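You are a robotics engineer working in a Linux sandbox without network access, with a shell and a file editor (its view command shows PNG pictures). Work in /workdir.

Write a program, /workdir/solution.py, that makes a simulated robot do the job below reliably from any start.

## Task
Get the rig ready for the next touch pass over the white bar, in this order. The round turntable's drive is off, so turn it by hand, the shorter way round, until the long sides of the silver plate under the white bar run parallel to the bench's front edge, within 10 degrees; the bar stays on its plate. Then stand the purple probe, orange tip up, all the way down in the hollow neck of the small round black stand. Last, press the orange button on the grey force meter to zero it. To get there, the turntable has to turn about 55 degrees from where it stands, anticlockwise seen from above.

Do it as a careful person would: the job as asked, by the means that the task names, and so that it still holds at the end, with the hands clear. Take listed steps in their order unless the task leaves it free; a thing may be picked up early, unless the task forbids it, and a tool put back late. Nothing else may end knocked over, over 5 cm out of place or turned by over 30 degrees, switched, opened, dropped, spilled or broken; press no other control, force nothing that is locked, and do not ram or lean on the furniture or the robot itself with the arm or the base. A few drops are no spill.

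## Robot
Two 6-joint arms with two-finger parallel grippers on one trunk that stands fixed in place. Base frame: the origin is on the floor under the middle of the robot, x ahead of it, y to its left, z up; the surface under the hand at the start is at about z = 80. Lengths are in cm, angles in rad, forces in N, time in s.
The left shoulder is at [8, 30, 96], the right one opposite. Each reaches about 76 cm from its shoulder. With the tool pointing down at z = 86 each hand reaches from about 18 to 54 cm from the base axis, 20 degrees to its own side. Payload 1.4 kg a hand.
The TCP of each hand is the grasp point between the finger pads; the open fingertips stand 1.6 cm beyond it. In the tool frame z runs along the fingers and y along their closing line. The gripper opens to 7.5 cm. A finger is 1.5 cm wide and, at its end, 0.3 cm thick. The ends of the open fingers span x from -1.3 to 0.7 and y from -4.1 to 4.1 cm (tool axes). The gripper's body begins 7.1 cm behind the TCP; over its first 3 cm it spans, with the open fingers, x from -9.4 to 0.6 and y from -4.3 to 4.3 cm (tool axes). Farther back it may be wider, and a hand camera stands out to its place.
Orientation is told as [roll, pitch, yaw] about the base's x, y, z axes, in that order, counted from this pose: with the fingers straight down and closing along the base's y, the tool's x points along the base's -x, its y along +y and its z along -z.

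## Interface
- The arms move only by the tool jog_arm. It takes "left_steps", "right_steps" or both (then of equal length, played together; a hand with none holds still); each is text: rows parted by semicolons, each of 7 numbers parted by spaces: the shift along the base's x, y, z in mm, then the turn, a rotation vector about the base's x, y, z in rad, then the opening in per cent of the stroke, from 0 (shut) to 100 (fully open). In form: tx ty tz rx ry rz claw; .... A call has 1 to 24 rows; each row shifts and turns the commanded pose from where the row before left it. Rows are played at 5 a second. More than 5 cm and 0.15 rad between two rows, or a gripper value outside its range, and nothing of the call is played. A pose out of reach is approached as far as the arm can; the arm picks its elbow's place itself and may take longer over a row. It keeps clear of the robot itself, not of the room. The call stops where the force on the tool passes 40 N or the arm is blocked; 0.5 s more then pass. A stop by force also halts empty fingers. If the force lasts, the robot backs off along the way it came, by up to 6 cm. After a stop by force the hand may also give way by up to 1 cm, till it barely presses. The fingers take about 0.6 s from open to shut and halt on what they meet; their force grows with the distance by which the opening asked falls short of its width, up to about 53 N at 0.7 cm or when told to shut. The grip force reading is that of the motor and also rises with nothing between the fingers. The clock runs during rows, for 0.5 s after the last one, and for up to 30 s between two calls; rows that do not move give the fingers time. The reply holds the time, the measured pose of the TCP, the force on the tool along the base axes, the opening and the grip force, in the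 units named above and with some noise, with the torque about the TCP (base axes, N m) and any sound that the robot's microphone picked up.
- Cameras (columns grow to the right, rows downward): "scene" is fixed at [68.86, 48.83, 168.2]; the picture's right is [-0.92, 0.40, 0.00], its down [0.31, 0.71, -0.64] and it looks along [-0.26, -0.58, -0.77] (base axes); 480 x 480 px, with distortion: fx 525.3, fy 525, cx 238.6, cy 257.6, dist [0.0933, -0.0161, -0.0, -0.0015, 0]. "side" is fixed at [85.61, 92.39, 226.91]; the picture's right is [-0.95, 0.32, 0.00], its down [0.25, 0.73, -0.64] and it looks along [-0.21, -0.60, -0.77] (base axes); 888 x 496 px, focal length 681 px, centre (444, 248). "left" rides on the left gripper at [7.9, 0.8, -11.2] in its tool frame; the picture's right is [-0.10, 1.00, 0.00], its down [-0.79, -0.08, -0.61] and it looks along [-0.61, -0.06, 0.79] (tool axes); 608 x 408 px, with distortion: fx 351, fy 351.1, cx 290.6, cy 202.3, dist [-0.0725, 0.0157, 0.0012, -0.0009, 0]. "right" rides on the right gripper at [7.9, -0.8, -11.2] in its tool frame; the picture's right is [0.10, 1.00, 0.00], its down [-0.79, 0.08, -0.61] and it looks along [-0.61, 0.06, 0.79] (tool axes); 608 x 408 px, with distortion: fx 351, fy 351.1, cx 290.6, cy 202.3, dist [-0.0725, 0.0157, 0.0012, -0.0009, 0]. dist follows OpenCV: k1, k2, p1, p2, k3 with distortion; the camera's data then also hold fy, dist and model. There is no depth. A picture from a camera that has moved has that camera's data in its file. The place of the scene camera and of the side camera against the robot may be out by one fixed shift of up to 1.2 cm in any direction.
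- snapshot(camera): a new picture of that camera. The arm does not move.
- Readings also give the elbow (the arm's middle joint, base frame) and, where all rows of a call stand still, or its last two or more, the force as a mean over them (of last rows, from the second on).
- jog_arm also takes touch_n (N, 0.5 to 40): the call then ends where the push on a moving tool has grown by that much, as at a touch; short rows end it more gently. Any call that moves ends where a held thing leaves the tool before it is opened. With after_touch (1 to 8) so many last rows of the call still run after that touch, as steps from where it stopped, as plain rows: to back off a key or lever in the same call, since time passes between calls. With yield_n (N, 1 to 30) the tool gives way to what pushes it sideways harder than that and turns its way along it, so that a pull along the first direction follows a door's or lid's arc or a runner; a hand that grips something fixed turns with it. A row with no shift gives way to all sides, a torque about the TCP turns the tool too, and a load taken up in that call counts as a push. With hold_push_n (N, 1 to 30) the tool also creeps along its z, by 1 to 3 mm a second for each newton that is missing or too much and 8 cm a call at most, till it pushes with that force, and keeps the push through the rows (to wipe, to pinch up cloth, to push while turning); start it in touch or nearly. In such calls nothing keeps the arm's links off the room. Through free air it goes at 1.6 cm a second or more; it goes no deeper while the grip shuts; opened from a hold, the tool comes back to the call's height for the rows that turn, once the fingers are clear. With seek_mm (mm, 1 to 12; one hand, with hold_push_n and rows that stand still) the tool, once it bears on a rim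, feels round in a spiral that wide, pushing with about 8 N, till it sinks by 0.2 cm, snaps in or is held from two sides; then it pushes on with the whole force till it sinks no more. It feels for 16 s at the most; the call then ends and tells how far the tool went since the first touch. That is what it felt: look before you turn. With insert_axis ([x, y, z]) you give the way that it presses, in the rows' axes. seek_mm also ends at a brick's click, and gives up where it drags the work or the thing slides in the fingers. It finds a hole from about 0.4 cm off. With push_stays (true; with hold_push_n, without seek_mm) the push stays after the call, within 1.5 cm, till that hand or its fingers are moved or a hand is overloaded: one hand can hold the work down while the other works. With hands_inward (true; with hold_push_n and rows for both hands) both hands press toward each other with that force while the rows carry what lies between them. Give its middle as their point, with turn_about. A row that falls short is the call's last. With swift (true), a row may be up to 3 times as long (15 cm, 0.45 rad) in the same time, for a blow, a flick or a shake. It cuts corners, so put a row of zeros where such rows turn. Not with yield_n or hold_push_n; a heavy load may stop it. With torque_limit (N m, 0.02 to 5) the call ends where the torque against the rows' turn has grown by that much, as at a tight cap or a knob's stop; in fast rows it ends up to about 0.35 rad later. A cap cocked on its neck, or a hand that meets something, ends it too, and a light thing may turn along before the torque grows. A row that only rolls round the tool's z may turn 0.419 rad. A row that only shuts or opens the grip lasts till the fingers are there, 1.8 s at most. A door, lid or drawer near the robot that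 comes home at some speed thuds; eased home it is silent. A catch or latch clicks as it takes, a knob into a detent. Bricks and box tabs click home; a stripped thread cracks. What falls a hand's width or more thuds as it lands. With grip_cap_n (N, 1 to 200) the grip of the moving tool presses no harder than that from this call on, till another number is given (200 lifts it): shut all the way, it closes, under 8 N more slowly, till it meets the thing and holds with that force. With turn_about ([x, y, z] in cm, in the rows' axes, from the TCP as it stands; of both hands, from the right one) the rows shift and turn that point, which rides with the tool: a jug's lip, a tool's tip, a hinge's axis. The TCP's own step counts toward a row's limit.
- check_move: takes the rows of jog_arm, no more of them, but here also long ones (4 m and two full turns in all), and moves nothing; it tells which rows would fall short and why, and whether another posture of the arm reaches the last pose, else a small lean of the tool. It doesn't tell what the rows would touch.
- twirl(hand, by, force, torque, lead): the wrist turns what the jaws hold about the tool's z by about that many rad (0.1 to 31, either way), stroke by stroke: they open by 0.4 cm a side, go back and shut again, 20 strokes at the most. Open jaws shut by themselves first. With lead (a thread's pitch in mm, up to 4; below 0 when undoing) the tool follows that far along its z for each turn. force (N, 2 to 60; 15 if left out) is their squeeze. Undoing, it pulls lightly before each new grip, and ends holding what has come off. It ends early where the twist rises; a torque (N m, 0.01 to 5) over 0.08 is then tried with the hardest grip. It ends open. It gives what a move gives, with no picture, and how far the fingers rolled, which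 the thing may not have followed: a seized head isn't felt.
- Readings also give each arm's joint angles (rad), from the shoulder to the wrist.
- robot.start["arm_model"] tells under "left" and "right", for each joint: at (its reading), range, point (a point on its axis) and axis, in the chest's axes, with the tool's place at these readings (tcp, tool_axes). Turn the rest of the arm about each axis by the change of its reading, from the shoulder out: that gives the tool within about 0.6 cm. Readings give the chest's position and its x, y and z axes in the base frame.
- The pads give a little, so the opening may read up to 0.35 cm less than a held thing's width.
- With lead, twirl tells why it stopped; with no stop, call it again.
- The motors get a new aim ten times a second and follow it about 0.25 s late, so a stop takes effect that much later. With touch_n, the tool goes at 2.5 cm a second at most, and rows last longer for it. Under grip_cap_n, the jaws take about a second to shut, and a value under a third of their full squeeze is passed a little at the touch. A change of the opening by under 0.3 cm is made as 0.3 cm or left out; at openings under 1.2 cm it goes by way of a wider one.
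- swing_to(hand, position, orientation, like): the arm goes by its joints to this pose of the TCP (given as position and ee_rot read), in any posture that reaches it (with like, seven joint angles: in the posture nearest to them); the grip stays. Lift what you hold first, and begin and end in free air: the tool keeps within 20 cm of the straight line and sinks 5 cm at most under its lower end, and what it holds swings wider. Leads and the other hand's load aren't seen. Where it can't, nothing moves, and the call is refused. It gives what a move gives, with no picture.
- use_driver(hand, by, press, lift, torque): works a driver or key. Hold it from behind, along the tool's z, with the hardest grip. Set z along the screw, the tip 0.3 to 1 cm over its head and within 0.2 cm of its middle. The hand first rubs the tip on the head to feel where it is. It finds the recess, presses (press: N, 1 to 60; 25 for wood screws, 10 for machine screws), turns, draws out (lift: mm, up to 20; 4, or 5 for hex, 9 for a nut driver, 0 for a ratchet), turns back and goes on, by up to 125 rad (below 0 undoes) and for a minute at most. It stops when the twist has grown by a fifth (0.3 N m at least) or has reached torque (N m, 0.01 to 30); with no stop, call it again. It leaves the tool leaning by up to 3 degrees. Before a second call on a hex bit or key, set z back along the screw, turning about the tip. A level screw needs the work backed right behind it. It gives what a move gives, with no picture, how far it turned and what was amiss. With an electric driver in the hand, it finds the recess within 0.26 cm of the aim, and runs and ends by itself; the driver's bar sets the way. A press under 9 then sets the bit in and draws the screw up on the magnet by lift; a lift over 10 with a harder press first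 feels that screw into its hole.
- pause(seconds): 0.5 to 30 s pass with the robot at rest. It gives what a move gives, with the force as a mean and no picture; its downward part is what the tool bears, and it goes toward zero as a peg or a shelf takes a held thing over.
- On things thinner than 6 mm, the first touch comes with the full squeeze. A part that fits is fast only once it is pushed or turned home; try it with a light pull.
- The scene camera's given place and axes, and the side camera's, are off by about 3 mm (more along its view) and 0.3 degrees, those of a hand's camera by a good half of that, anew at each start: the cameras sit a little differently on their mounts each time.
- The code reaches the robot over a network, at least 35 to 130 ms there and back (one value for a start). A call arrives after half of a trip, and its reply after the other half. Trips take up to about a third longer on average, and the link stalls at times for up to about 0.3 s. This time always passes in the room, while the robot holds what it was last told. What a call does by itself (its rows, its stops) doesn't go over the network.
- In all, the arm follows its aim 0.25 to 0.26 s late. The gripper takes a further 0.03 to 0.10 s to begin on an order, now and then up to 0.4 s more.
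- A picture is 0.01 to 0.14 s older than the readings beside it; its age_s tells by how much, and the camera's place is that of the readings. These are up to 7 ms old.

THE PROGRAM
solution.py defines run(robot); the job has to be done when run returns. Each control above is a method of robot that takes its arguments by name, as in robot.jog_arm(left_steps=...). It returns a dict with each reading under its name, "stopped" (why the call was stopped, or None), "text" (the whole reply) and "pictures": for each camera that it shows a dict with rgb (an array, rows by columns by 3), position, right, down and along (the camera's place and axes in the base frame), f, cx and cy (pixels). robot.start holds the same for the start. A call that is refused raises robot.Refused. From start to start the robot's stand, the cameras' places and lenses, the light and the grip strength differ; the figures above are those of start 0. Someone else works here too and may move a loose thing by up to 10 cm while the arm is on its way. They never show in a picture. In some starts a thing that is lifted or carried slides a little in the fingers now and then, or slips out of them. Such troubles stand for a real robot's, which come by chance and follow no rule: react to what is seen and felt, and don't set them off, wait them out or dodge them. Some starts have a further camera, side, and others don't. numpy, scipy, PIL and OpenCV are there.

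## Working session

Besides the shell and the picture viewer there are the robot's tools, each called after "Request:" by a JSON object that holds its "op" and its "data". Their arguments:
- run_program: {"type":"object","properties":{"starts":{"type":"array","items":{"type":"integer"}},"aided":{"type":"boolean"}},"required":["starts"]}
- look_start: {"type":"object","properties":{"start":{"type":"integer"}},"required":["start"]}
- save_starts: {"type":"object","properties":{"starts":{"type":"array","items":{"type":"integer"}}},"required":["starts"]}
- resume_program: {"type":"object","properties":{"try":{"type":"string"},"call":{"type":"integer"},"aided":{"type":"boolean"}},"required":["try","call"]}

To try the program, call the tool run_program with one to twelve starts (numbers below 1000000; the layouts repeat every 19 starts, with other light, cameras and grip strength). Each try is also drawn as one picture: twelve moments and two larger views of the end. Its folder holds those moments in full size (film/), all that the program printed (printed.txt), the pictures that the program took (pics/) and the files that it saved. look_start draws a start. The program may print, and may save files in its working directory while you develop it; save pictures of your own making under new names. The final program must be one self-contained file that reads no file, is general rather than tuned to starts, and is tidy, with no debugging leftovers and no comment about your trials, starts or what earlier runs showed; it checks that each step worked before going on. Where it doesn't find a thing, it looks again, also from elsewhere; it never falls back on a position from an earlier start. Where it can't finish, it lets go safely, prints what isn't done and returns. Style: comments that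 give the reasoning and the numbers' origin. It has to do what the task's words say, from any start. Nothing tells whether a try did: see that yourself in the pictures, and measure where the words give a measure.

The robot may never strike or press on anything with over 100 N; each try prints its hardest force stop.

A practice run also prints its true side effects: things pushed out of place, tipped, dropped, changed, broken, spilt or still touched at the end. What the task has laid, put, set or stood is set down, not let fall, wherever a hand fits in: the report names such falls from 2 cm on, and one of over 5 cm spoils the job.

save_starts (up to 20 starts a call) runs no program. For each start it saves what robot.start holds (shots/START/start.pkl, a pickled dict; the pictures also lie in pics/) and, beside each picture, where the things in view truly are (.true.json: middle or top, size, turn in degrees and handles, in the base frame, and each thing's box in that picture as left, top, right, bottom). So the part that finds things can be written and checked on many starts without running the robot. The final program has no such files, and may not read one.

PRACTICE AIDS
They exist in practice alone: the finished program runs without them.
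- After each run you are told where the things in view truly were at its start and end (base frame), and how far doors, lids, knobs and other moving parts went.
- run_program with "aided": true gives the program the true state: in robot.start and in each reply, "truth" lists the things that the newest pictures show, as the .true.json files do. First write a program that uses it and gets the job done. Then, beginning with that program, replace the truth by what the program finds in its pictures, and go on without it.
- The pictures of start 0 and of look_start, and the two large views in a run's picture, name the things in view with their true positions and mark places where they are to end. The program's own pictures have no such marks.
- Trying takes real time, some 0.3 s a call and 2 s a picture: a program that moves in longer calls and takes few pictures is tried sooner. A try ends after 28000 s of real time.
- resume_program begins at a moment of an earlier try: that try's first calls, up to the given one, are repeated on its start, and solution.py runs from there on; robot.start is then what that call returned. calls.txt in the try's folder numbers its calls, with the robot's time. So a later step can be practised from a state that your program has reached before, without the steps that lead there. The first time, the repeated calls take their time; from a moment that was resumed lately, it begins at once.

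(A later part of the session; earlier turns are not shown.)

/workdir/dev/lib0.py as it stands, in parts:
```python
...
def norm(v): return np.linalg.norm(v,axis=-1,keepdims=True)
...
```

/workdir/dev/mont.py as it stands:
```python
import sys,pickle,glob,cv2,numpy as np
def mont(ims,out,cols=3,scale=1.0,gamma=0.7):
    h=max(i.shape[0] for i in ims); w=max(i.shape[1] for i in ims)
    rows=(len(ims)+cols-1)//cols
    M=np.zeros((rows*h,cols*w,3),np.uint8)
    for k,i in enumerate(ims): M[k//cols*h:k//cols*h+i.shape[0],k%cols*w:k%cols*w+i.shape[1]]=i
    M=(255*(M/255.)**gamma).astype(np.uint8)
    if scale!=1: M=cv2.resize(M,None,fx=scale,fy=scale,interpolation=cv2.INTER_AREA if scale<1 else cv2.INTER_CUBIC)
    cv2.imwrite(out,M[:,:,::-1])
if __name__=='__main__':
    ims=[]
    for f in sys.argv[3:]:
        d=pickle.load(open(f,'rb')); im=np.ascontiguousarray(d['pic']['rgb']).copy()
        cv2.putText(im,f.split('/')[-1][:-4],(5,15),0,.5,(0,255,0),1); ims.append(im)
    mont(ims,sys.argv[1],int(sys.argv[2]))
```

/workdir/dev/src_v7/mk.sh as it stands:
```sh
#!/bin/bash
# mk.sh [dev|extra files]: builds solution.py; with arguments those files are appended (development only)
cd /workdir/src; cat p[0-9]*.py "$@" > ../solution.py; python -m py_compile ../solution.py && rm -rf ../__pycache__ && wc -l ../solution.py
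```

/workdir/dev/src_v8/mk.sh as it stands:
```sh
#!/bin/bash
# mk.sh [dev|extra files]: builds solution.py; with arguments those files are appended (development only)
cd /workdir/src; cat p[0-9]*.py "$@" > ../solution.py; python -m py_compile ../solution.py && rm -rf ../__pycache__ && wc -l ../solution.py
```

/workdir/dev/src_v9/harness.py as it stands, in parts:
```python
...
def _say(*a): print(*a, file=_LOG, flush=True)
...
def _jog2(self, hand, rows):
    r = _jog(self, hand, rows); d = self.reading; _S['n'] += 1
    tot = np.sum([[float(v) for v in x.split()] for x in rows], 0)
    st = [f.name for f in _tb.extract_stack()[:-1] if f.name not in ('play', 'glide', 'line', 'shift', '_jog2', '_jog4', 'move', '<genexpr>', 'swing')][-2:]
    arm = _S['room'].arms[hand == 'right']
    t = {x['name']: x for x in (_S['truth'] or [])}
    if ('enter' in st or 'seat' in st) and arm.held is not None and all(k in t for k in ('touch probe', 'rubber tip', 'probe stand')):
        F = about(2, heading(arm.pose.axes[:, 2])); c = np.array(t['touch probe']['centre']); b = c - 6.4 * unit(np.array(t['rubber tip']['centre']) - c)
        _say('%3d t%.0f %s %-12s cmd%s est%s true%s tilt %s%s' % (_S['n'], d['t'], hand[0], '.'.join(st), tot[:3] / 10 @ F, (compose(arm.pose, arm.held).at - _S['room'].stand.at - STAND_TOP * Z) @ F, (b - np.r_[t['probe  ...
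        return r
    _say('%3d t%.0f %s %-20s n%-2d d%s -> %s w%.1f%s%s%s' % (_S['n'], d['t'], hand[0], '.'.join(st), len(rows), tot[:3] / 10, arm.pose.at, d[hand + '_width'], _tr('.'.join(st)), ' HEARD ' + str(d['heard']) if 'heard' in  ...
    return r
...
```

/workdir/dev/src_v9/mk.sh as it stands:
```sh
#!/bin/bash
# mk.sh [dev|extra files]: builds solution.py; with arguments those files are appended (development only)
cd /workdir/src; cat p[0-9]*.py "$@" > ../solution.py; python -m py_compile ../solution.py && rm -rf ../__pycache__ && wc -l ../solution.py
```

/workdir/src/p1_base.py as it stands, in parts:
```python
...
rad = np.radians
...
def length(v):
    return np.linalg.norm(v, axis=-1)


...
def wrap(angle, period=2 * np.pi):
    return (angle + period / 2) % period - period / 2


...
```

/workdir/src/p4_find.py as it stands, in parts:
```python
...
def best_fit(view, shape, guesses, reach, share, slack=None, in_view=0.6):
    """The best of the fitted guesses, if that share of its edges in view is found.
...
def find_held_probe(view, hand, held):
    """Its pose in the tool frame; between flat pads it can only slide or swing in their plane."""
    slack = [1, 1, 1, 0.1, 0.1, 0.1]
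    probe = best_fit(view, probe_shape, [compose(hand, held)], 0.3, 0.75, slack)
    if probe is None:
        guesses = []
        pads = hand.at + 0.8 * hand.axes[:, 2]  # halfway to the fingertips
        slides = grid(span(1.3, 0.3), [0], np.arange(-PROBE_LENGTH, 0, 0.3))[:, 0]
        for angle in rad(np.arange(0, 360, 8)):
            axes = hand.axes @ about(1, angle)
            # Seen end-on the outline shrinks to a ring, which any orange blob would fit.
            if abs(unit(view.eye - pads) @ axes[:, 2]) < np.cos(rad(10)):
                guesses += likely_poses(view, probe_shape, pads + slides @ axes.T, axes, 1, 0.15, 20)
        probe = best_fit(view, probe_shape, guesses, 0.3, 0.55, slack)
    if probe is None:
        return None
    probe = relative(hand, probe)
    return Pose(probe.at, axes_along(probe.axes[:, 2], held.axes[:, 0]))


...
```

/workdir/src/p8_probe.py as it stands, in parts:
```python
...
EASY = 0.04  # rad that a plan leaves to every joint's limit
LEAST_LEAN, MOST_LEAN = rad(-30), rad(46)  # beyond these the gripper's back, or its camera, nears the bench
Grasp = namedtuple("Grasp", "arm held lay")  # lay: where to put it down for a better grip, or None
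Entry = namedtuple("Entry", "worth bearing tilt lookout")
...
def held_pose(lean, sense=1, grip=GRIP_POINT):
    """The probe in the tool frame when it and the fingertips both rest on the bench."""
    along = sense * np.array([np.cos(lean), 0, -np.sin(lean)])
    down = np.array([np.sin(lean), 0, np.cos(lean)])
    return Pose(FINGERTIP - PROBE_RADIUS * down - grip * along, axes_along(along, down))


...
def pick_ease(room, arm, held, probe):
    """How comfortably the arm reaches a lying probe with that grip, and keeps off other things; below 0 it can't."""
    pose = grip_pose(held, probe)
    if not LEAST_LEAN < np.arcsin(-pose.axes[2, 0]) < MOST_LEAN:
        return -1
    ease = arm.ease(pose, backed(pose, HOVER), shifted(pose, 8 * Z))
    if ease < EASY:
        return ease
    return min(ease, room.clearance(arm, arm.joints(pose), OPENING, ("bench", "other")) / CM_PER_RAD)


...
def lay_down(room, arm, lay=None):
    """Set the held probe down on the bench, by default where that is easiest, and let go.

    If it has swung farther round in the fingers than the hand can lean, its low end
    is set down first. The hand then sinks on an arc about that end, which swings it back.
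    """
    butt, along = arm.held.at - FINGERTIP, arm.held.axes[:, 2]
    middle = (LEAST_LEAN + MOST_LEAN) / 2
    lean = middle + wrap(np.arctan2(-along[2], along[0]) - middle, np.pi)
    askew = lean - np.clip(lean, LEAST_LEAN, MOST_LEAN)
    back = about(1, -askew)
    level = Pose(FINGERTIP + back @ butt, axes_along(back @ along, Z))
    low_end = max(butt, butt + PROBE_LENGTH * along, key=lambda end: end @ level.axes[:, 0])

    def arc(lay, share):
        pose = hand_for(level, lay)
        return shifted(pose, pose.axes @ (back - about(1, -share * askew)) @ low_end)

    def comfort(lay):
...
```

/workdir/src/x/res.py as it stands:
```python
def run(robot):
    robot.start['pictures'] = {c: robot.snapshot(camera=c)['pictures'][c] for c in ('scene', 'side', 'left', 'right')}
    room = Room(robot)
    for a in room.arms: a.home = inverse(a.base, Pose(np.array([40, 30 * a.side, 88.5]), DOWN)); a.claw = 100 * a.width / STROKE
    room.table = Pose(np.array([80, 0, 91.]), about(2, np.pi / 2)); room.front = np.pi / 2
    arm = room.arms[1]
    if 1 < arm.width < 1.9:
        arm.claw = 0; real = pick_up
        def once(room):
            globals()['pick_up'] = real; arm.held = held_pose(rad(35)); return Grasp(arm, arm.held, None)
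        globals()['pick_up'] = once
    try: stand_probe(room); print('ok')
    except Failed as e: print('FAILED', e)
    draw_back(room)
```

```bash
cd /workdir; cut -c1-190 runs/052_start3002/log.txt | grep -v 'enter\|seat' | head -75; echo ======; cut -c1-190 runs/053_start3002/log.txt | head -42
```

```text
    find_stand 000_scene: [ 49.24 -11.37  79.98] z[0. 0. 1.] x0.0 [66/72 32/72] 2.3s
    find_held_probe 000_right: [ 2.8   0.2  10.66] z[-0.15 -0.02 -0.99] x-1.9 [58/61 57/61] 4.0s
  1 t126 r carry_probe.rise     n2  d[0.   0.   1.11] -> [ 41.67 -12.21  97.94] w1.3 butt [40.9 -5.8 88.9] tilt 32 dir -82 st [50.0, -10.0]
  2 t126 r carry_probe.rise     n1  d[0.   0.   0.34] -> [ 41.76 -12.19  98.33] w1.3 butt [41.1  -5.63 89.34] tilt 32 dir -83 st [50.0, -10.0]
    find_held_probe 003_right: [ 2.79  0.2  10.67] z[-0.15 -0.02 -0.99] x-1.9 [59/61] 0.0s
  4 t128 l travel.park          n2  d[ 0.12 -0.8  -0.92] -> [33.85 42.94 98.01] w0.0 butt [41.11 -5.67 89.31] tilt 32 dir -83 st [50.0, -10.0]
  5 t130 r lay_down.travel      n6  d[-1.17 -0.24  7.22] -> [ 40.76 -12.41 105.56] w1.3 butt [41.69 -5.45 96.77] tilt 35 dir -99 st [50.0, -10.0]
  6 t133 r lay_down.travel      n13 d[-1.12  2.51 -2.96] -> [ 39.48  -9.93 103.66] w1.3 butt [38.8  -5.96 93.14] tilt 21 dir -90 st [50.0, -10.0]
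  7 t137 r lay_down.travel      n13 d[ 2.71  2.21 -1.12] -> [ 42.1   -7.69 102.61] w1.3 butt [43.09 -7.9  91.07] tilt 9 dir -156 st [50.0, -10.0]
  8 t140 r lay_down.travel      n13 d[3.57 6.72 2.02] -> [ 45.58  -1.01 104.45] w1.3 butt [51.   -3.   94.01] tilt 27 dir 172 st [50.0, -10.0]
  9 t143 r lay_down.travel      n12 d[-1.06 11.3   2.87] -> [ 45.02   8.56 106.89] w1.3 butt [53.52  8.   98.18] tilt 42 dir -179 st [50.0, -10.0]
 10 t145 r lay_down.travel      n7  d[  0.55   0.84 -10.73] -> [45.59  9.44 96.64] w1.3 butt [53.22  7.61 87.3 ] tilt 37 dir 171 st [50.0, -10.0]
 11 t146 r lay_down.settle      n4  d[-0.34  1.71 -4.99] -> [45.52  9.57 96.23] w1.3 butt [53.16  7.61 86.85] tilt 37 dir 171 st [50.0, -10.0]
 12 t146 r lay_down.settle      n4  d[-0.27  1.58 -4.58] -> [45.46  9.73 95.69] w1.3 butt [53.22  7.61 86.41] tilt 37 dir 170 st [50.0, -10.0]
 13 t147 r carry_probe.lay_down n6  d[-0.21  1.42 -7.04] -> [45.31 10.02 95.38] w1.3 butt [53.   7.9 86.1] tilt 37 dir 170 st [50.0, -10.0]
 14 t152 r carry_probe.lay_down n18 d[-2.9  -0.12 -7.54] -> [43.21 10.1  89.14] w1.3 butt [51.65  7.91 80.56] tilt 42 dir 171 st [50.0, -10.0]
 15 t153 r lay_down.lower       n3  d[-1.13  1.9  -0.5 ] -> [42.37 11.61 89.09] w1.3 butt [51.05  9.21 80.56] tilt 43 dir 171 st [50.0, -10.0]
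 16 t154 r lay_down.lower       n1  d[-0.32  0.38 -0.5 ] -> [42.22 11.78 88.88] w1.3 butt [51.04  9.21 80.56] tilt 44 dir 170 st [50.0, -10.0]
 17 t155 r lay_down.lower       n1  d[-0.23  0.25 -0.5 ] -> [41.99 12.06 88.62] w1.3 butt [51.08  9.3  80.62] tilt 45 dir 169 st [50.0, -10.0]
 18 t155 r lay_down.lower       n1  d[-0.04 -0.   -0.5 ] -> [41.92 12.12 88.52] w1.3 butt [51.07  9.23 80.53] tilt 46 dir 168 st [50.0, -10.0]
 19 t156 r lay_down.lower       n1  d[ 0.03 -0.06 -0.5 ] -> [42.01 12.43 88.33] w1.3 butt [51.44  9.81 80.56] tilt 47 dir 170 st [50.0, -10.0]
 20 t157 r lay_down.lower       n1  d[-0.13 -0.48 -0.5 ] -> [41.94 12.26 87.15] w1.2 butt [52.13  9.81 80.55] tilt 55 dir 171 st [50.0, -10.0]
 21 t158 r lay_down.lower       n1  d[-0.08 -0.35 -0.5 ] -> [41.69 12.17 86.37] w1.2 butt [52.57  9.72 80.68] tilt 60 dir 172 st [50.0, -10.0]
 22 t159 r lay_down.lower       n1  d[ 0.19 -0.3  -0.5 ] -> [41.6  11.97 85.62] w1.2 butt [52.66  9.61 80.62] tilt 64 dir 172 st [50.0, -10.0]
 23 t160 r lay_down.lower       n1  d[ 0.34 -0.16 -0.5 ] -> [41.76 11.89 85.33] w1.2 butt [52.96  9.51 80.72] tilt 65 dir 172 st [50.0, -10.0]
 24 t160 r lay_down.lower       n1  d[ 0.18 -0.11 -0.5 ] -> [42.05 11.85 85.28] w1.2 butt [53.36  9.32 80.76] tilt 65 dir 171 st [50.0, -10.0]
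 25 t161 r lay_down.lower       n1  d[-0.13 -0.08 -0.5 ] -> [42.02 11.81 84.89] w1.2 butt [53.45  9.41 80.72] tilt 67 dir 172 st [50.0, -10.0]
 26 t162 r lay_down.lower       n1  d[-0.11 -0.09 -0.5 ] -> [41.97 11.8  84.54] w1.2 butt [53.52  9.21 80.73] tilt 69 dir 171 st [50.0, -10.0]
 27 t163 r lay_down.lower       n1  d[-0.09 -0.11 -0.5 ] -> [41.97 11.72 83.96] w1.2 butt [53.75  9.32 80.75] tilt 72 dir 173 st [50.0, -10.0]
 28 t164 r lay_down.lower       n1  d[-0.09 -0.04 -0.5 ] -> [41.9  11.68 83.49] w1.2 butt [53.81  9.11 80.82] tilt 75 dir 172 st [50.0, -10.0]
 29 t165 r lay_down.lower       n1  d[-0.02 -0.01 -0.5 ] -> [41.87 11.67 82.97] w1.2 butt [53.88  9.22 80.73] tilt 77 dir 173 st [50.0, -10.0]
 30 t165 r lay_down.lower       n1  d[ 0.01  0.   -0.5 ] -> [41.86 11.66 82.52] w1.2 butt [53.93  9.01 80.81] tilt 79 dir 172 st [50.0, -10.0]
 31 t166 r lay_down.lower       n1  d[ 0.02  0.01 -0.5 ] -> [41.86 11.67 82.49] w1.2 butt [53.93  9.01 80.81] tilt 79 dir 172 st [50.0, -10.0]
 32 t167 r lay_down.lower       n1  d[ 0.01  0.01 -0.5 ] -> [41.87 11.67 82.45] w1.2 butt [53.93  9.01 80.81] tilt 79 dir 172 st [50.0, -10.0]
 33 t168 r lay_down.lower       n1  d[-0.01  0.02 -0.5 ] -> [41.86 11.68 82.41] w1.2 butt [53.91  8.91 80.82] tilt 79 dir 171 st [50.0, -10.0]
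 34 t169 r lay_down.lower       n1  d[-0.04  0.03 -0.5 ] -> [41.83 11.7  82.39] w1.2 butt [53.93  8.91 80.91] tilt 79 dir 171 st [50.0, -10.0]
 35 t170 r lay_down.relax       n1  d[-0.   -0.01  0.93] -> [41.84 11.74 82.45] w1.2 butt [53.93  8.91 80.91] tilt 79 dir 171 st [50.0, -10.0]
 36 t171 r lay_down.grip        n4  d[0. 0. 0.] -> [41.99 12.64 82.65] w3.9 butt [54.01  8.72 80.8 ] tilt 90 dir 170 st [50.0, -10.0]
 37 t172 r rise.relax           n1  d[-0.   -0.01  0.93] -> [42.   12.6  82.68] w3.9 butt [54.01  8.72 80.8 ] tilt 90 dir 170 st [50.0, -10.0]
 38 t174 r lay_down.rise        n6  d[0.   0.   7.97] -> [40.83 10.58 86.72] w4.0 butt [53.81  7.82 80.8 ] tilt 90 dir 170 st [50.0, -10.0]
 39 t175 r lay_down.rise        n4  d[0.   0.   3.93] -> [40.87 10.51 90.56] w4.0 butt [53.82  7.91 80.8 ] tilt 90 dir 171 st [50.0, -10.0]
    find_stand 040_scene: [ 49.23 -11.39  79.96] z[0. 0. 1.] x0.0 [67/72 31/72] 2.6s
    find_lying_probe 040_scene: [52.86  6.45 80.62] z[-0.99  0.16 -0.  ] x171.3 [54/61] 0.1s
 41 t180 r pick_up.travel       n4  d[0.14 0.26 5.04] -> [41.02 10.88 95.45] w4.0 butt [53.82  7.91 80.8 ] tilt 90 dir 171 st [50.0, -10.0]
 42 t184 r pick_up.travel       n17 d[-3.03 -4.82 -1.78] -> [37.94  6.25 94.16] w4.0 butt [53.82  7.91 80.8 ] tilt 90 dir 171 st [50.0, -10.0]
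 43 t188 r pick_up.travel       n17 d[-1.39  3.65 -1.54] -> [36.53  9.94 92.6 ] w4.0 butt [53.82  7.91 80.8 ] tilt 90 dir 171 st [50.0, -10.0]
 44 t190 r pick_up.travel       n4  d[-0.3  -0.53 -4.72] -> [36.22  9.46 89.  ] w4.0 butt [53.82  7.91 80.8 ] tilt 90 dir 171 st [50.0, -10.0]
 45 t191 r pick_up.grip         n4  d[0. 0. 0.] -> [36.23  9.44 89.01] w4.0 butt [53.82  7.91 80.8 ] tilt 90 dir 171 st [50.0, -10.0]
    find_lying_probe 046_right: [53.76  8.78 81.87] z[-0.99  0.15 -0.01] x169.5 [61/61 61/61] 0.3s
    learn r off [ 0.2  0.6 -0. ] -> [53.6   8.68 81.55]
 47 t193 r pick_up.settle       n6  d[ 6.76  0.92 -4.63] -> [42.86  9.9  84.14] w4.0 butt [53.82  7.91 80.8 ] tilt 90 dir 171 st [50.0, -10.0]
    find_lying_probe 048_right: [53.32  8.65 81.63] z[-0.99  0.15 -0.  ] x150.5 [52/61 52/61] 0.3s
    learn r off [ 0.4  0.9 -0. ] -> [53.3   8.61 81.54]
 49 t195 r pick_up.settle       n3  d[ 2.64 -0.15 -0.34] -> [45.62  9.9  83.86] w4.0 butt [53.82  7.91 80.8 ] tilt 90 dir 171 st [50.0, -10.0]
 50 t196 r pick_up.lower        n1  d[-0.14 -0.11 -0.5 ] -> [45.7  10.04 83.82] w4.0 butt [53.82  7.91 80.8 ] tilt 90 dir 171 st [50.0, -10.0]
 51 t197 r pick_up.lower        n1  d[-0.23 -0.26 -0.5 ] -> [45.33  9.56 82.64] w4.0 butt [53.82  7.91 80.8 ] tilt 90 dir 171 st [50.0, -10.0]
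 52 t198 r pick_up.lower        n1  d[ 0.16  0.24 -0.5 ] -> [45.43  9.63 82.51] w4.0 butt [53.82  7.91 80.8 ] tilt 90 dir 171 st [50.0, -10.0]
 53 t198 r pick_up.lower        n1  d[ 0.06  0.17 -0.5 ] -> [45.46  9.87 82.21] w4.0 butt [53.82  7.91 80.8 ] tilt 90 dir 171 st [50.0, -10.0]
 54 t199 r pick_up.lower        n1  d[ 0.03 -0.07 -0.5 ] -> [45.65 10.05 82.24] w4.0 butt [53.82  7.91 80.8 ] tilt 90 dir 171 st [50.0, -10.0]
 55 t200 r pick_up.lower        n1  d[-0.18 -0.27 -0.5 ] -> [45.7  10.1  82.15] w3.9 butt [53.82  7.91 80.8 ] tilt 90 dir 171 st [50.0, -10.0]
 56 t201 r pick_up.relax        n1  d[0.2  0.29 0.45] -> [45.69 10.09 82.16] w3.9 butt [53.82  7.91 80.8 ] tilt 90 dir 171 st [50.0, -10.0]
 57 t202 r pick_up.grip         n4  d[0. 0. 0.] -> [45.75 10.28 82.17] w1.4 butt [54.01  8.42 80.8 ] tilt 90 dir 170 st [50.0, -10.0]
 58 t203 r rise.relax           n1  d[0.2  0.29 0.45] -> [45.86 10.36 82.2 ] w1.4 butt [54.11  8.52 80.8 ] tilt 90 dir 170 st [50.0, -10.0]
 59 t205 r pick_up.rise         n4  d[0.   0.   3.97] -> [45.55  9.88 84.41] w1.4 butt [53.7   8.12 82.7 ] tilt 88 dir 170 st [50.0, -10.0]
 60 t206 r pick_up.rise         n2  d[0.   0.   1.75] -> [45.48  9.8  85.69] w1.4 butt [53.6   8.02 83.8 ] tilt 88 dir 170 st [50.0, -10.0]
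    find_held_probe 061_right: [-5.15 -0.06  5.83] z[ 0.73  0.   -0.68] x0.0 [44/61 44/61] 3.5s
 62 t214 r approach_stand.travel n19 d[ -3.81 -21.22  10.52] -> [ 42.1  -11.03  97.04] w1.4 butt [ 42.1  -14.66  89.66] tilt 32 dir 88 st [50.0, -10.0]
    find_held_probe 063_right: [-5.18  0.01  5.84] z[ 0.74 -0.   -0.68] x0.0 [52/61] 0.0s
    find_stand 063_right: [49.98 -9.43 80.54] z[-0.02 -0.01  1.  ] x-0.0 [117/188 116/188] 3.0s
    learn r off [1.7 0.9 0.3] -> [49.68 -9.76 80.17]
    find_held_probe 067_right: [-5.28 -0.07  5.78] z[ 0.74  0.01 -0.67] x0.0 [50/61] 0.0s
    find_mouth 067_right: [49.76 -9.56 80.19] z[-0.  0.  1.] x-0.3 [26/40 10/48] 0.3s
    find_held_probe 084_right: [-4.93  0.01  6.09] z[ 0.72 -0.   -0.7 ] x-0.0 [37/61 36/61] 3.8s
    find_neck 084_right: [50.01 -9.63 79.68] z[-0.  0.  1.] x-0.3 [25/29 17/30] 0.1s
 90 t248 r release.relax        n2  d[0.13 0.16 1.11] -> [ 49.78 -10.54  88.67] w1.4 butt [50.   -9.7  80.91] tilt 3 dir -108 st [50.1, -9.9]
======
    find_stand 000_scene: [ 49.31 -11.2   80.14] z[0. 0. 1.] x-0.0 [64/72 32/72] 2.1s
    find_lying_probe 000_scene: [47.88  0.21 81.61] z[-0.01 -0.92  0.4 ] x89.6 [54/61 52/61] 0.2s
  1 t173 l travel.park          n2  d[ 0.12 -0.81 -0.93] -> [33.92 42.97 97.94] w0.0
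  2 t178 r pick_up.travel       n22 d[13.76 30.67 -2.96] -> [ 47.77 -12.78  95.26] w4.5 butt [48.3   0.92 80.84] tilt 63 dir -89 st [50.0, -10.0]
  3 t180 r pick_up.grip         n4  d[0. 0. 0.] -> [ 47.78 -12.79  95.26] w4.0 butt [48.3   0.92 80.84] tilt 63 dir -89 st [50.0, -10.0]
    find_lying_probe 004_right: [48.29  1.14 81.05] z[ 0.03 -0.88  0.47] x92.1 [61/61 61/61] 1.7s
  5 t184 r pick_up.settle       n7  d[ 0.75  5.63 -6.7 ] -> [48.49 -6.91 88.58] w4.0 butt [48.3   0.92 80.84] tilt 63 dir -89 st [50.0, -10.0]
    find_lying_probe 006_right: [48.19  1.41 81.18] z[ 0.03 -0.89  0.46] x94.0 [54/61 54/61] 4.1s
  7 t189 r pick_up.settle       n3  d[-0.12  1.56 -1.56] -> [48.29 -5.41 87.11] w4.0 butt [48.3   0.92 80.84] tilt 63 dir -89 st [50.0, -10.0]
  8 t190 r pick_up.lower        n1  d[ 0.11  0.2  -0.5 ] -> [48.41 -5.2  86.42] w4.0 butt [48.3   0.92 80.84] tilt 63 dir -89 st [50.0, -10.0]
  9 t190 r pick_up.lower        n1  d[-0.01 -0.01 -0.5 ] -> [48.65 -5.1  86.23] w4.0 butt [48.3   0.92 80.84] tilt 63 dir -89 st [50.0, -10.0]
 10 t191 r pick_up.lower        n1  d[-0.27 -0.12 -0.5 ] -> [48.21 -5.25 84.91] w4.0 butt [48.3   0.92 80.84] tilt 63 dir -89 st [50.0, -10.0]
 11 t193 r pick_up.grip         n4  d[0. 0. 0.] -> [47.95 -5.42 84.79] w1.5 butt [47.8   0.82 80.74] tilt 64 dir -88 st [50.0, -10.0]
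 12 t194 r pick_up.rise         n4  d[0. 0. 4.] -> [48.02 -5.36 88.4 ] w1.5 butt [47.7   0.92 84.34] tilt 64 dir -87 st [50.0, -10.0]
    find_held_probe 013_right: [-5.72  0.05  5.16] z[ 0.76  0.   -0.65] x-0.0 [42/61 42/61] 4.3s
 14 t202 r approach_stand.travel n10 d[ -4.   -11.23   7.97] -> [ 44.19 -16.42  96.51] w1.5 butt [ 41.64 -13.85  89.29] tilt 32 dir -51 st [50.0, -10.0]
    find_held_probe 015_right: [-5.71  0.01  5.13] z[ 0.76  0.01 -0.65] x-0.0 [40/61 40/61] 4.4s
    find_stand 015_right: [50.26 -9.34 80.52] z[-0.02  0.01  1.  ] x0.0 [188/216 188/216] 2.9s
    learn r off [ 0.5  1.3 -0.1] -> [49.8  -9.29 80.23]
 16 t211 r enter.settle cmd[ 4.24  8.89 -0.84] est[ 1.99 -0.16  3.53] true[1.55 0.15 3.32] tilt 29
 17 t212 r enter.settle cmd[ 0.11  0.09 -0.62] est[2.07 0.03 3.29] true[1.61 0.32 3.12] tilt 29
 18 t213 r enter.settle cmd[ 0.05 -0.02 -0.41] est[ 2.16 -0.12  2.63] true[1.69 0.11 2.41] tilt 30
    find_held_probe 019_right: [-5.84  0.06  5.03] z[ 0.77  0.   -0.64] x-0.0 [39/61 39/61] 4.4s
    find_mouth 019_right: None [18/26 11/23] 0.2s
 20 t219 r enter.settle cmd[-2.79  0.05  0.25] est[-0.59 -0.23  2.71] true[-0.59  0.13  2.41] tilt 30
 21 t220 r enter.settle cmd[-0.36  0.03  0.26] est[-0.81 -0.02  2.38] true[-0.93  0.24  2.06] tilt 29
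 22 t220 r enter.lower  cmd[-0.04 -0.01 -0.45] est[-0.87 -0.02  1.86] true[-0.93  0.23  1.56] tilt 29
 23 t221 r enter.lower  cmd[ 0.02 -0.01 -0.45] est[-0.9  -0.16  1.14] true[-1.1   0.12  0.91] tilt 29
 24 t222 r enter.lower  cmd[ 0.05  0.11 -0.45] est[-0.86  0.03  0.92] true[-0.87  0.31  0.56] tilt 29
 25 t223 r enter.lower  cmd[ 0.01 -0.07 -0.45] est[-0.81 -0.02  0.56] true[-0.97  0.15  0.28] tilt 28
 26 t224 r enter.lower  cmd[-0.04 -0.02 -0.45] est[-0.84  0.01  0.51] true[-0.98  0.31  0.29] tilt 28
 27 t225 r enter.lower  cmd[-0.01 -0.04 -0.45] est[-0.69 -0.08  0.45] true[-0.73  0.13  0.13] tilt 28
 28 t225 r enter.lower  cmd[-0.16  0.06 -0.45] est[-0.5  -0.21  0.22] true[-0.52  0.07  0.01] tilt 27
 29 t226 r enter.lower  cmd[-0.35  0.18 -0.45] est[-0.49 -0.2   0.15] true[-0.42 -0.05 -0.  ] tilt 27
 30 t228 r carry_probe.enter cmd[ 1.3   0.04 -0.2 ] est[ 0.06 -0.16 -0.38] true[-0.18  0.19 -0.59] tilt 27
 31 t232 r carry_probe.enter cmd[-3.67 -0.43 -0.13] est[ 0.06 -0.19 -1.8 ] true[ 0.06  0.08 -1.9 ] tilt 0
 32 t232 r carry_probe.seat cmd[-0.14 -0.01 -0.5 ] est[-0.05  0.02 -2.37] true[-0.   0.  -2.5] tilt 2
    find_held_probe 033_right: [-5.72  0.1   5.16] z[ 0.76 -0.   -0.65] x-0.0 [45/61 45/61] 4.2s
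    find_neck 033_right: [49.75 -9.53 80.14] z[ 0. -0.  1.] x0.1 [30/31 7/21] 0.1s
 34 t238 r seat.lower   cmd[ 0.   0.  -0.7] est[ 0.18  0.01 -3.04] true[ 0.2   0.09 -3.2 ] tilt 2
 35 t238 r seat.lower   cmd[ 0.03  0.05 -0.7 ] est[ 0.26 -0.03 -3.83] true[ 0.14  0.01 -4.  ] tilt 2
 36 t239 r seat.lower   cmd[-0.05  0.09 -0.7 ] est[ 0.16  0.05 -4.54] true[ 0.2   0.09 -4.7 ] tilt 2
```

View /workdir/runs/052_start3002/film.png

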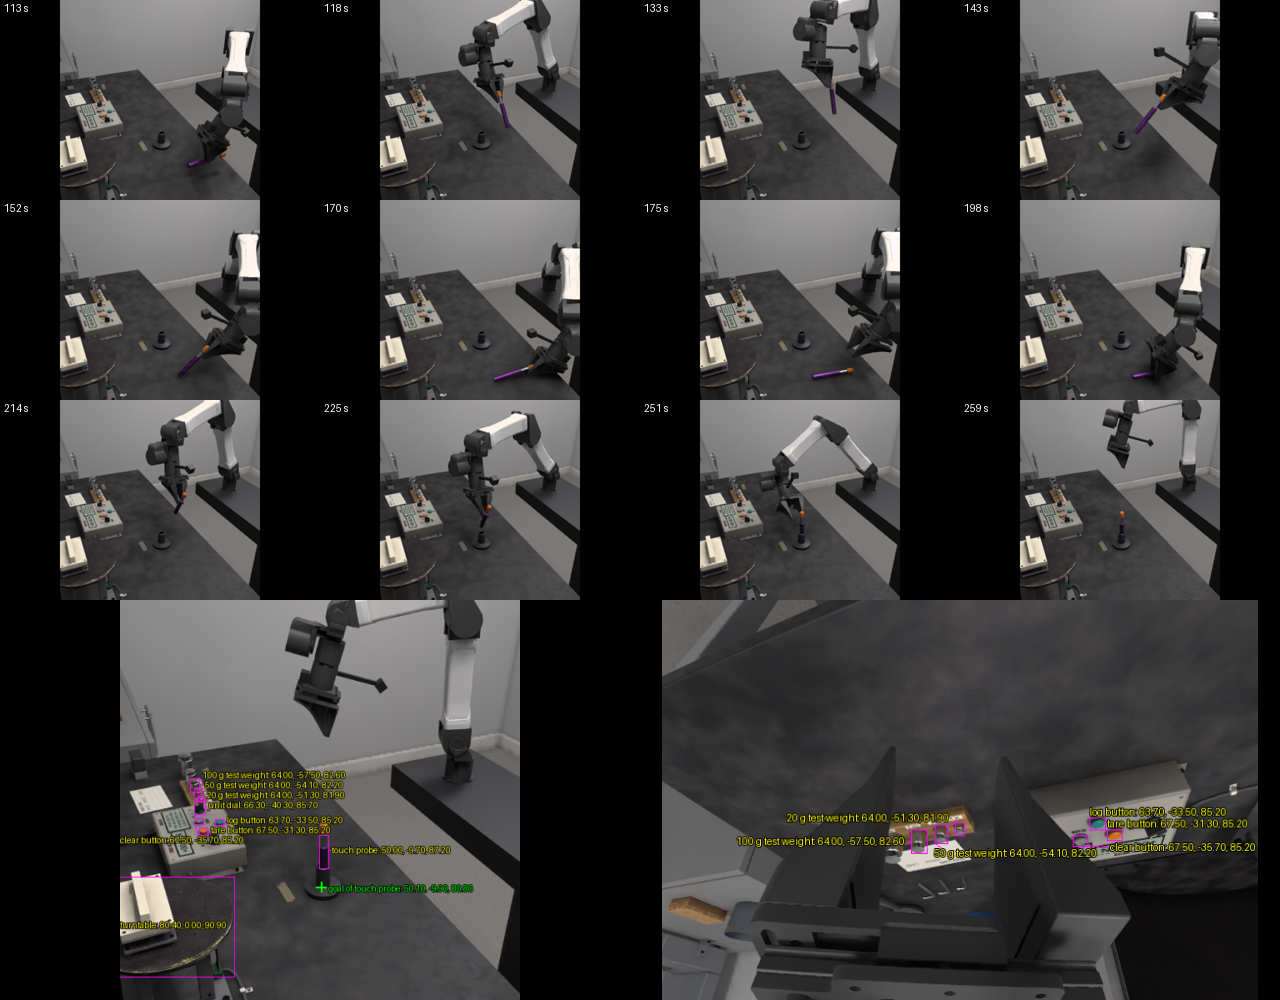

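```bash
cd /workdir; python - <<'E'
def sub(f, a, b):
    s = open(f).read(); assert s.count(a) == 1, (f, a, s.count(a)); open(f, 'w').write(s.replace(a, b))
sub('src/harness.py', '''    tot = np.sum(''', '''    extra = [x for x in d['text'].split('\\n') if not x.startswith(('t:', 'left_', 'right_', 'chest', 'heard'))]
    if extra: _say('    TEXT', *extra, 'keys', [k for k in d if not k.startswith(('left_', 'right_', 'chest'))], d[hand + '_joint angles'])
    tot = np.sum(''')
E
src/mk.sh harness.py x/res.py
```

```text
1634 ../solution.py
```

Request:
{"op": "resume_program", "data": {"try": "050_start3002", "call": 74, "aided": true}}

```text
start 3002: the program ran to its end; ended at 264 s after 100 calls; force stops 0; side effects: none; picture: runs/054_start3002/film.png
truly, at the start (base frame, cm): turntable middle [80.2, -0.3, 90.9], turned to 35.0 degrees (shut 0.0, open 90.0); touch probe middle [43.6, 10.0, 80.8], turned -90.0 degrees; probe stand well top [50.0, -10.0, 80.8], turned -90.0 degrees; tare button middle [67.5, -31.3, 85.2], slid to -0.0 (shut 0.0, open 0.4); rubber tip middle [37.1, 10.0, 80.8], turned -90.0 degrees; probe stand middle [50.0, -10.0, 82.7], turned -90.0 degrees; minus jog button middle [64.2, 31.3, 85.6], slid to -0.0 (shut 0.0, open 0.4); log button middle [63.7, -33.5, 85.2], slid to -0.0 (shut 0.0, open 0.4); plus jog button middle [64.2, 27.3, 85.6], slid to -0.0 (shut 0.0, open 0.4); sweep button middle [64.2, 35.7, 85.6], slid to -0.0 (shut 0.0, open 0.4); home button middle [64.2, 39.7, 85.6], slid to -0.0 (shut 0.0, open 0.4); meter switch middle [66.3, -26.7, 85.7], turned to 60.0 degrees (shut 0.0, open 60.0); go button middle [64.2, 43.7, 85.6], slid to -0.0 (shut 0.0, open 0.4); clear button middle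 [67.5, -35.7, 85.2], slid to -0.0 (shut 0.0, open 0.4); unit dial middle [66.3, -40.3, 85.7], turned to -40.0 degrees (shut -40.0, open 40.0); stop knob middle [69.3, 24.9, 87.9], slid to 0.0 (shut 0.0, open 0.8)
truly, at the end (base frame, cm): turntable middle [80.4, 0.0, 90.9], turned to 89.8 degrees (shut 0.0, open 90.0); touch probe middle [49.8, -10.1, 87.2], turned -74.0 degrees; probe stand well top [49.9, -10.2, 80.8], turned -90.0 degrees; tare button middle [67.5, -31.3, 85.2], slid to -0.0 (shut 0.0, open 0.4); go button middle [64.2, 43.7, 85.6], slid to -0.0 (shut 0.0, open 0.4); home button middle [64.2, 39.7, 85.6], slid to -0.0 (shut 0.0, open 0.4); sweep button middle [64.2, 35.7, 85.6], slid to -0.0 (shut 0.0, open 0.4); log button middle [63.7, -33.5, 85.2], slid to -0.0 (shut 0.0, open 0.4); minus jog button middle [64.2, 31.3, 85.6], slid to -0.0 (shut 0.0, open 0.4); unit dial middle [66.3, -40.3, 85.7], turned to -40.0 degrees (shut -40.0, open 40.0); 20 g test weight middle [64.0, -51.3, 81.9], turned -90.0 degrees; 50 g test weight middle [64.0, -54.1, 82.2], turned -90.0 degrees; plus jog button middle [64.2, 27.3, 85.6], slid to -0.0 (shut 0.0, open 0.4); clear button middle [67.5, -35.7, 85.2], slid to -0.0 (shut 0.0, open 0.4); rubber tip middle [49.8, -10.1, 93.7], turned -74.0 degrees; 100 g test weight middle [64.0, -57.5, 82.6], turned -90.0 degrees
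truly, parts that move: turntable turns from 0 (shut) to 90 (open) degrees: 35 at the start, 35 to 89.8 on the way, 89.8 at the end; tare button slides from 0 (shut) to 4 (open) mm: -0 at the start, -0 to -0 on the way, -0 at the end; minus jog button slides from 0 (shut) to 4 (open) mm: -0 at the start, -0 to -0 on the way, -0 at the end; log button slides from 0 (shut) to 4 (open) mm: -0 at the start, -0 to -0 on the way, -0 at the end; plus jog button slides from 0 (shut) to 4 (open) mm: -0 at the start, -0 to -0 on the way, -0 at the end; sweep button slides from 0 (shut) to 4 (open) mm: -0 at the start, -0 to -0 on the way, -0 at the end; home button slides from 0 (shut) to 4 (open) mm: -0 at the start, -0 to -0 on the way, -0 at the end; meter switch turns from 0 (shut) to 60 (open) degrees: 60 at the start, 60 to 60 on the way, 60 at the end
ok
```

```bash
cd /workdir; cut -c1-420 runs/054_start3002/log.txt | head -30; grep -c TEXT runs/054_start3002/log.txt
```

```text
    find_stand 000_scene: [ 49.24 -11.37  79.98] z[0. 0. 1.] x0.0 [66/72 32/72] 2.7s
    find_held_probe 000_right: [ 2.8   0.2  10.66] z[-0.15 -0.02 -0.99] x-1.9 [58/61 57/61] 4.2s
    TEXT right joints allow a turn about the tool's z of: [0.349, -3.84] keys ['stopped', 'text', 't', "right joints allow a turn about the tool's z of", 'truth', 'pictures'] [0.201, 0.412, 0.0, 1.442, 1.255, 1.185, 1.593]
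  1 t126 r carry_probe.rise     n2  d[0.   0.   1.12] -> [ 41.74 -12.2   98.  ] w1.3 butt [41.11 -5.67 88.91] tilt 32 dir -83 st [50.0, -10.0]
    TEXT right joints allow a turn about the tool's z of: [0.349, -3.84] keys ['stopped', 'text', 't', "right joints allow a turn about the tool's z of", 'truth', 'pictures'] [0.201, 0.408, 0.0, 1.431, 1.265, 1.185, 1.593]
  2 t127 r carry_probe.rise     n1  d[0.   0.   0.29] -> [ 41.75 -12.2   98.36] w1.3 butt [41.1  -5.84 89.27] tilt 32 dir -83 st [50.0, -10.0]
    find_held_probe 003_right: [ 2.79  0.2  10.67] z[-0.15 -0.02 -0.99] x-1.9 [58/61] 0.0s
    TEXT left joints allow a turn about the tool's z of: [2.094, -2.094] keys ['stopped', 'text', 't', "left joints allow a turn about the tool's z of", 'truth', 'pictures'] [-0.44, 0.054, 0.0, 1.758, 1.061, 1.562, -0.003]
  4 t128 l travel.park          n2  d[ 0.12 -0.8  -0.92] -> [33.95 43.01 98.02] w0.0 butt [41.1  -5.84 89.27] tilt 32 dir -83 st [50.0, -10.0]
    TEXT right joints allow a turn about the tool's z of: [0.349, -3.84] keys ['stopped', 'text', 't', "right joints allow a turn about the tool's z of", 'truth', 'pictures'] [0.199, 0.218, 0.0, 1.421, 1.272, 1.176, 1.6]
  5 t130 r lay_down.travel      n6  d[-1.17 -0.24  7.22] -> [ 40.7  -12.36 105.64] w1.3 butt [41.69 -5.55 96.77] tilt 35 dir -99 st [50.0, -10.0]
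    TEXT right joints allow a turn about the tool's z of: [1.396, -2.793] keys ['stopped', 'text', 't', "right joints allow a turn about the tool's z of", 'truth', 'pictures'] [0.384, 0.335, 0.0, 1.244, 1.269, 1.358, 0.639]
  6 t134 r lay_down.travel      n13 d[-1.12  2.51 -2.96] -> [ 39.47  -9.92 103.59] w1.3 butt [38.8  -6.04 93.01] tilt 21 dir -90 st [50.0, -10.0]
    TEXT right joints allow a turn about the tool's z of: [2.443, -1.745] keys ['stopped', 'text', 't', "right joints allow a turn about the tool's z of", 'truth', 'pictures'] [0.586, 0.48, 0.0, 1.042, 1.278, 1.569, -0.318]
  7 t137 r lay_down.travel      n13 d[ 2.71  2.21 -1.12] -> [ 42.14  -7.63 102.53] w1.3 butt [43.19 -7.9  90.97] tilt 9 dir -156 st [50.0, -10.0]
    TEXT right joints allow a turn about the tool's z of: [0.873, -0.698] keys ['stopped', 'text', 't', "right joints allow a turn about the tool's z of", 'truth', 'pictures'] [0.792, 0.595, 0.0, 0.901, 1.239, 1.798, -1.257]
  8 t140 r lay_down.travel      n13 d[3.57 6.72 2.02] -> [ 45.64  -0.97 104.34] w1.3 butt [51.13 -2.89 93.93] tilt 27 dir 172 st [50.0, -10.0]
    TEXT right hand out of reach, approached as far as the arm can: row 10 (row 10: joint 6 at its end (1 is at the shoulder); short by 0.9 cm and 0.105 rad) right joints allow a turn about the tool's z of: [0.349, 0.0] keys ['stopped', 'text', 't', 'right hand out of reach, approached as far as the arm can', "right joints allow a turn about the tool's z of", 'truth', 'pictures'] [0.97, 0.686, 0.0, 0.792, 1.196, 1.99
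  9 t143 r lay_down.travel      n12 d[-1.06 11.31  2.85] -> [ 44.99   8.54 106.84] w1.3 butt [53.42  8.   98.18] tilt 43 dir -179 st [50.0, -10.0]
    TEXT right joints allow a turn about the tool's z of: [0.524, 0.0] keys ['stopped', 'text', 't', "right joints allow a turn about the tool's z of", 'truth', 'pictures'] [0.972, 0.878, 0.0, 0.815, 1.18, 2.0, -2.047]
 10 t145 r lay_down.travel      n7  d[  0.55   0.84 -10.73] -> [45.59  9.41 96.25] w1.3 butt [53.22  7.51 86.9 ] tilt 37 dir 171 st [50.0, -10.0]
    TEXT right hand out of reach, approached as far as the arm can: row 1 (row 1: joint 6 at its end (1 is at the shoulder); short by 0.5 cm and 0.035 rad) right joints allow a turn about the tool's z of: [0.524, 0.0] keys ['stopped', 'text', 't', 'right hand out of reach, approached as far as the arm can', "right joints allow a turn about the tool's z of", 'truth', 'pictures'] [0.974, 0.88, 0.0, 0.819, 1.169, 2.002,
 11 t146 r lay_down.settle      n4  d[-0.34  1.74 -4.61] -> [45.58  9.63 96.15] w1.3 butt [53.32  7.51 86.81] tilt 37 dir 170 st [50.0, -10.0]
    TEXT right hand out of reach, approached as far as the arm can: row 1 (row 1: joint 6 at its end (1 is at the shoulder); short by 0.5 cm and 0.017 rad) right joints allow a turn about the tool's z of: [0.524, 0.0] keys ['stopped', 'text', 't', 'right hand out of reach, approached as far as the arm can', "right joints allow a turn about the tool's z of", 'truth', 'pictures'] [0.977, 0.881, 0.0, 0.822, 1.166, 2.002
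 12 t147 r lay_down.settle      n4  d[-0.33  1.52 -4.51] -> [45.49  9.73 95.94] w1.3 butt [53.15  7.61 86.56] tilt 37 dir 170 st [50.0, -10.0]
    TEXT right hand out of reach, approached as far as the arm can: row 2 (row 2: joint 6 at its end (1 is at the shoulder); short by 1.4 cm and 0.035 rad) right joints allow a turn about the tool's z of: [0.524, 0.0] keys ['stopped', 'text', 't', 'right hand out of reach, approached as far as the arm can', "right joints allow a turn about the tool's z of", 'truth', 'pictures'] [0.983, 0.881, 0.0, 0.841, 1.15, 2.002,
 13 t148 r carry_probe.lay_down n6  d[-0.24  1.42 -7.3 ] -> [45.27  9.92 95.41] w1.3 butt [53.06  7.81 86.15] tilt 37 dir 170 st [50.0, -10.0]
    TEXT right joints allow a turn about the tool's z of: [4.189, 0.0] keys ['stopped', 'text', 't', "right joints allow a turn about the tool's z of", 'truth', 'pictures'] [1.035, 0.846, 0.0, 1.197, 0.82, 2.084, -2.005]
 14 t152 r carry_probe.lay_down n18 d[-2.9  -0.12 -7.54] -> [43.34 10.15 89.07] w1.3 butt [51.89  7.82 80.52] tilt 43 dir 170 st [50.0, -10.0]
    TEXT right joints allow a turn about the tool's z of: [1.222, 0.0] keys ['stopped', 'text', 't', "right joints allow a turn about the tool's z of", 'truth', 'pictures'] [1.068, 0.88, 0.0, 1.133, 0.864, 2.089, -1.962]
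87
```

```bash
cd /workdir; python - <<'E'
def sub(f, a, b):
    s = open(f).read(); assert s.count(a) == 1, (f, a, s.count(a)); open(f, 'w').write(s.replace(a, b))
sub('src/harness.py', '''    extra = [x for x in d['text'].split('\\n') if not x.startswith(('t:', 'left_', 'right_', 'chest', 'heard'))]
    if extra: _say('    TEXT', *extra, 'keys', [k for k in d if not k.startswith(('left_', 'right_', 'chest'))], d[hand + '_joint angles'])
''', '''    for k in d:
        if 'out of reach' in k: _say('    SHORT', d[k])
''')
sub('src/p8_probe.py', '''LEAST_LEAN, MOST_LEAN = rad(-30), rad(46)  # beyond these the gripper's back, or its camera, nears the bench
''', '''MOST_LEAN = rad(46)  # with the fingertips on the bench, this leaves the camera 1 cm over it
''')
sub('src/p8_probe.py', 'not LEAST_LEAN < np', 'not 0 < np')
sub('src/p8_probe.py', '''    middle = (LEAST_LEAN + MOST_LEAN) / 2
    lean = middle + wrap(np.arctan2(-along[2], along[0]) - middle, np.pi)
    askew = lean - np.clip(lean, LEAST_LEAN, MOST_LEAN)
''', '''    lean = MOST_LEAN / 2 + wrap(np.arctan2(-along[2], along[0]) - MOST_LEAN / 2, np.pi)
    askew = lean - np.clip(lean, 0, MOST_LEAN)
''')
sub('src/p4_find.py', "probe = best_fit(view, probe_shape, guesses, 0.3, 0.55, slack)", "probe = best_fit(view, probe_shape, guesses, 0.3, 0.45, slack)  # the fingers can hide half of it")
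E
cd dev; python u33.py 160 lean | cut -c1-200; python - <<'E'
import glob,re,os,numpy as np,collections
H=collections.defaultdict(list); n=0
for d in sorted(glob.glob('/workdir/runs/0[3-5]*')):
    if not os.path.exists(d+'/log.txt'): continue
    prev=None
    for l in open(d+'/log.txt'):
        if 'pick_up.grip' in l: prev=None
        m=re.search(r'find_held_probe \S+ \[(.*?)\] z\[(.*?)\] \S+ \[(\d+)/',l)
        if m:
            z=np.array(m.group(2).split(),float); at=np.array(m.group(1).split(),float); H[int(round(np.degrees(np.arctan2(-z[2],z[0]))/7)*7)].append(int(m.group(3)))
            if prev is not None: H['step'].append(np.linalg.norm(at-prev))
            prev=at
for k,v in H.items(): print(k,len(v),np.percentile(v,[0,2,10,50,90,98,100]).round(2))
E
```

```text
Counter({'FAIL the probe is out of reach': 97, 'relay(7) direct': 43, 'relay(13) direct': 7, 'relay(4) direct': 6, 'relay(1) direct': 4, 'relay(1) relay(7) direct': 2, 'direct': 1})
  -4/41(1)   13/39(0)   16/-29(0)   22/41(0)   25/-28(1)   32/-32(0)   38/-29(0)   38/-36(0)   40/-36(1)   41/22(1)   45/-30(3)   47/37(2)   50/-37(0)   52/-33(2)   62/40(2)   65/24(2)   68/-38(2)   7
time 1.2373344898223877
35 216 [36.  38.  42.  48.5 53.  55.  56. ]
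step 418 [0.   0.   0.04 0.13 0.82 1.19 1.61]
42 192 [35.   36.82 39.   44.5  53.   56.   57.  ]
28 77 [34.   36.52 45.2  51.   53.   54.   56.  ]
98 4 [58.   58.   58.   58.   58.7  58.94 59.  ]
```

```bash
cd /workdir/dev; cat > u35.py <<'E'
from L import *
import re,os
dev=[]
for d in sorted(glob.glob('/workdir/runs/0[3-5]*')):
    if not os.path.exists(d+'/log.txt') or '3002' in d: continue
    prev=None; last=''
    for l in open(d+'/log.txt'):
        if 'pick_up.grip' in l: prev=None
        m=re.search(r'find_held_probe (\S+) \[(.*?)\] z\[(.*?)\] \S+ \[(\d+)/',l)
        if m:
            z=np.array(m.group(3).split(),float); at=np.array(m.group(2).split(),float); dev.append(length(at-held_pose(rad(35)).at))
            if prev is not None and length(at-prev)>1.05: print(d[-13:],m.group(1),prev,at,m.group(4),last[:30])
            prev=at
        elif l[:4].strip().isdigit(): last=l
print(np.percentile(dev,[50,90,98,99.5,100]))
E
python u35.py
```

```text
s/030_start10 134_left: [-5.57 -0.11  5.06] [-4.8  -0.22  5.88] 42 133 t153 l run.seat     cmd[-0
s/030_start10 141_left: [-4.8  -0.22  5.88] [-5.52 -0.12  5.08] 53 140 t161 l run.rise           
s/030_start16 139_left: [-6.14 -0.07  4.04] [-5.31 -0.12  4.81] 40 138 t187 l run.seat     cmd[-0
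s/030_start16 145_left: [-5.31 -0.12  4.81] [-6.18 -0.07  3.94] 52 144 t193 l run.rise           
s/030_start16 195_left: [-6.17 -0.07  4.  ] [-5.21 -0.13  4.86] 38 194 t254 l run.seat     cmd[-0
s/032_start26 050_right: [-5.97 -0.2   5.14] [-5.06 -0.23  5.88] 47  49 t62 r run.rise            
s/032_start27 046_right: [-5.76 -0.06  5.1 ] [-4.96 -0.02  5.93] 42  45 t63 r run.seat     cmd[ 0.
/038_start502 069_right: [-6.    0.07  4.75] [-5.27  0.16  5.56] 40  68 t90 r stand_probe.seat    
/038_start504 070_left: [-5.97  0.06  4.16] [-4.86  0.04  5.33] 36  69 t90 l stand_probe.seat    
/038_start507 073_right: [-5.71 -0.04  4.96] [-4.99  0.02  5.73] 41  72 t102 r stand_probe.seat   
/039_start504 052_left: [-5.2   0.03  5.06] [-5.92  0.07  4.29] 54  51 t67 l run.rise            
/039_start504 157_left: [-5.93  0.06  4.34] [-5.15  0.08  5.28] 44 156 t182 l run.seat     cmd[-0
/039_start504 165_left: [-5.15  0.08  5.28] [-5.94  0.08  4.34] 48 164 t190 l run.rise           
/039_start504 186_left: [-5.93  0.06  4.32] [-5.18  0.05  5.21] 41 185 t212 l run.seat     cmd[-0
/039_start508 094_right: [-5.74  0.3   4.98] [-4.86  0.42  5.87] 40  93 t120 r run.seat     cmd[ 0
/039_start508 149_right: [-5.94  0.29  4.68] [-5.02  0.42  5.47] 42 148 t183 r run.seat     cmd[-0
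/039_start508 177_right: [-5.99  0.32  4.58] [-5.08  0.44  5.71] 43 176 t215 r run.seat     cmd[ 0
/040_start504 047_left: [-5.98  0.09  4.32] [-5.31  0.05  5.17] 45  46 t60 l run.seat     cmd[ 0.
/040_start504 055_left: [-5.31  0.05  5.17] [-5.96  0.07  4.3 ] 54  54 t68 l run.rise            
/040_start504 163_left: [-5.27  0.06  5.08] [-5.98  0.08  4.3 ] 51 162 t183 l run.rise           
047_start1014 090_right: [-5.84 -0.08  5.02] [-5.03 -0.06  5.9 ] 40  89 t128 r carry_probe.seat   
[0.73 1.16 1.43 1.59 1.67]
```

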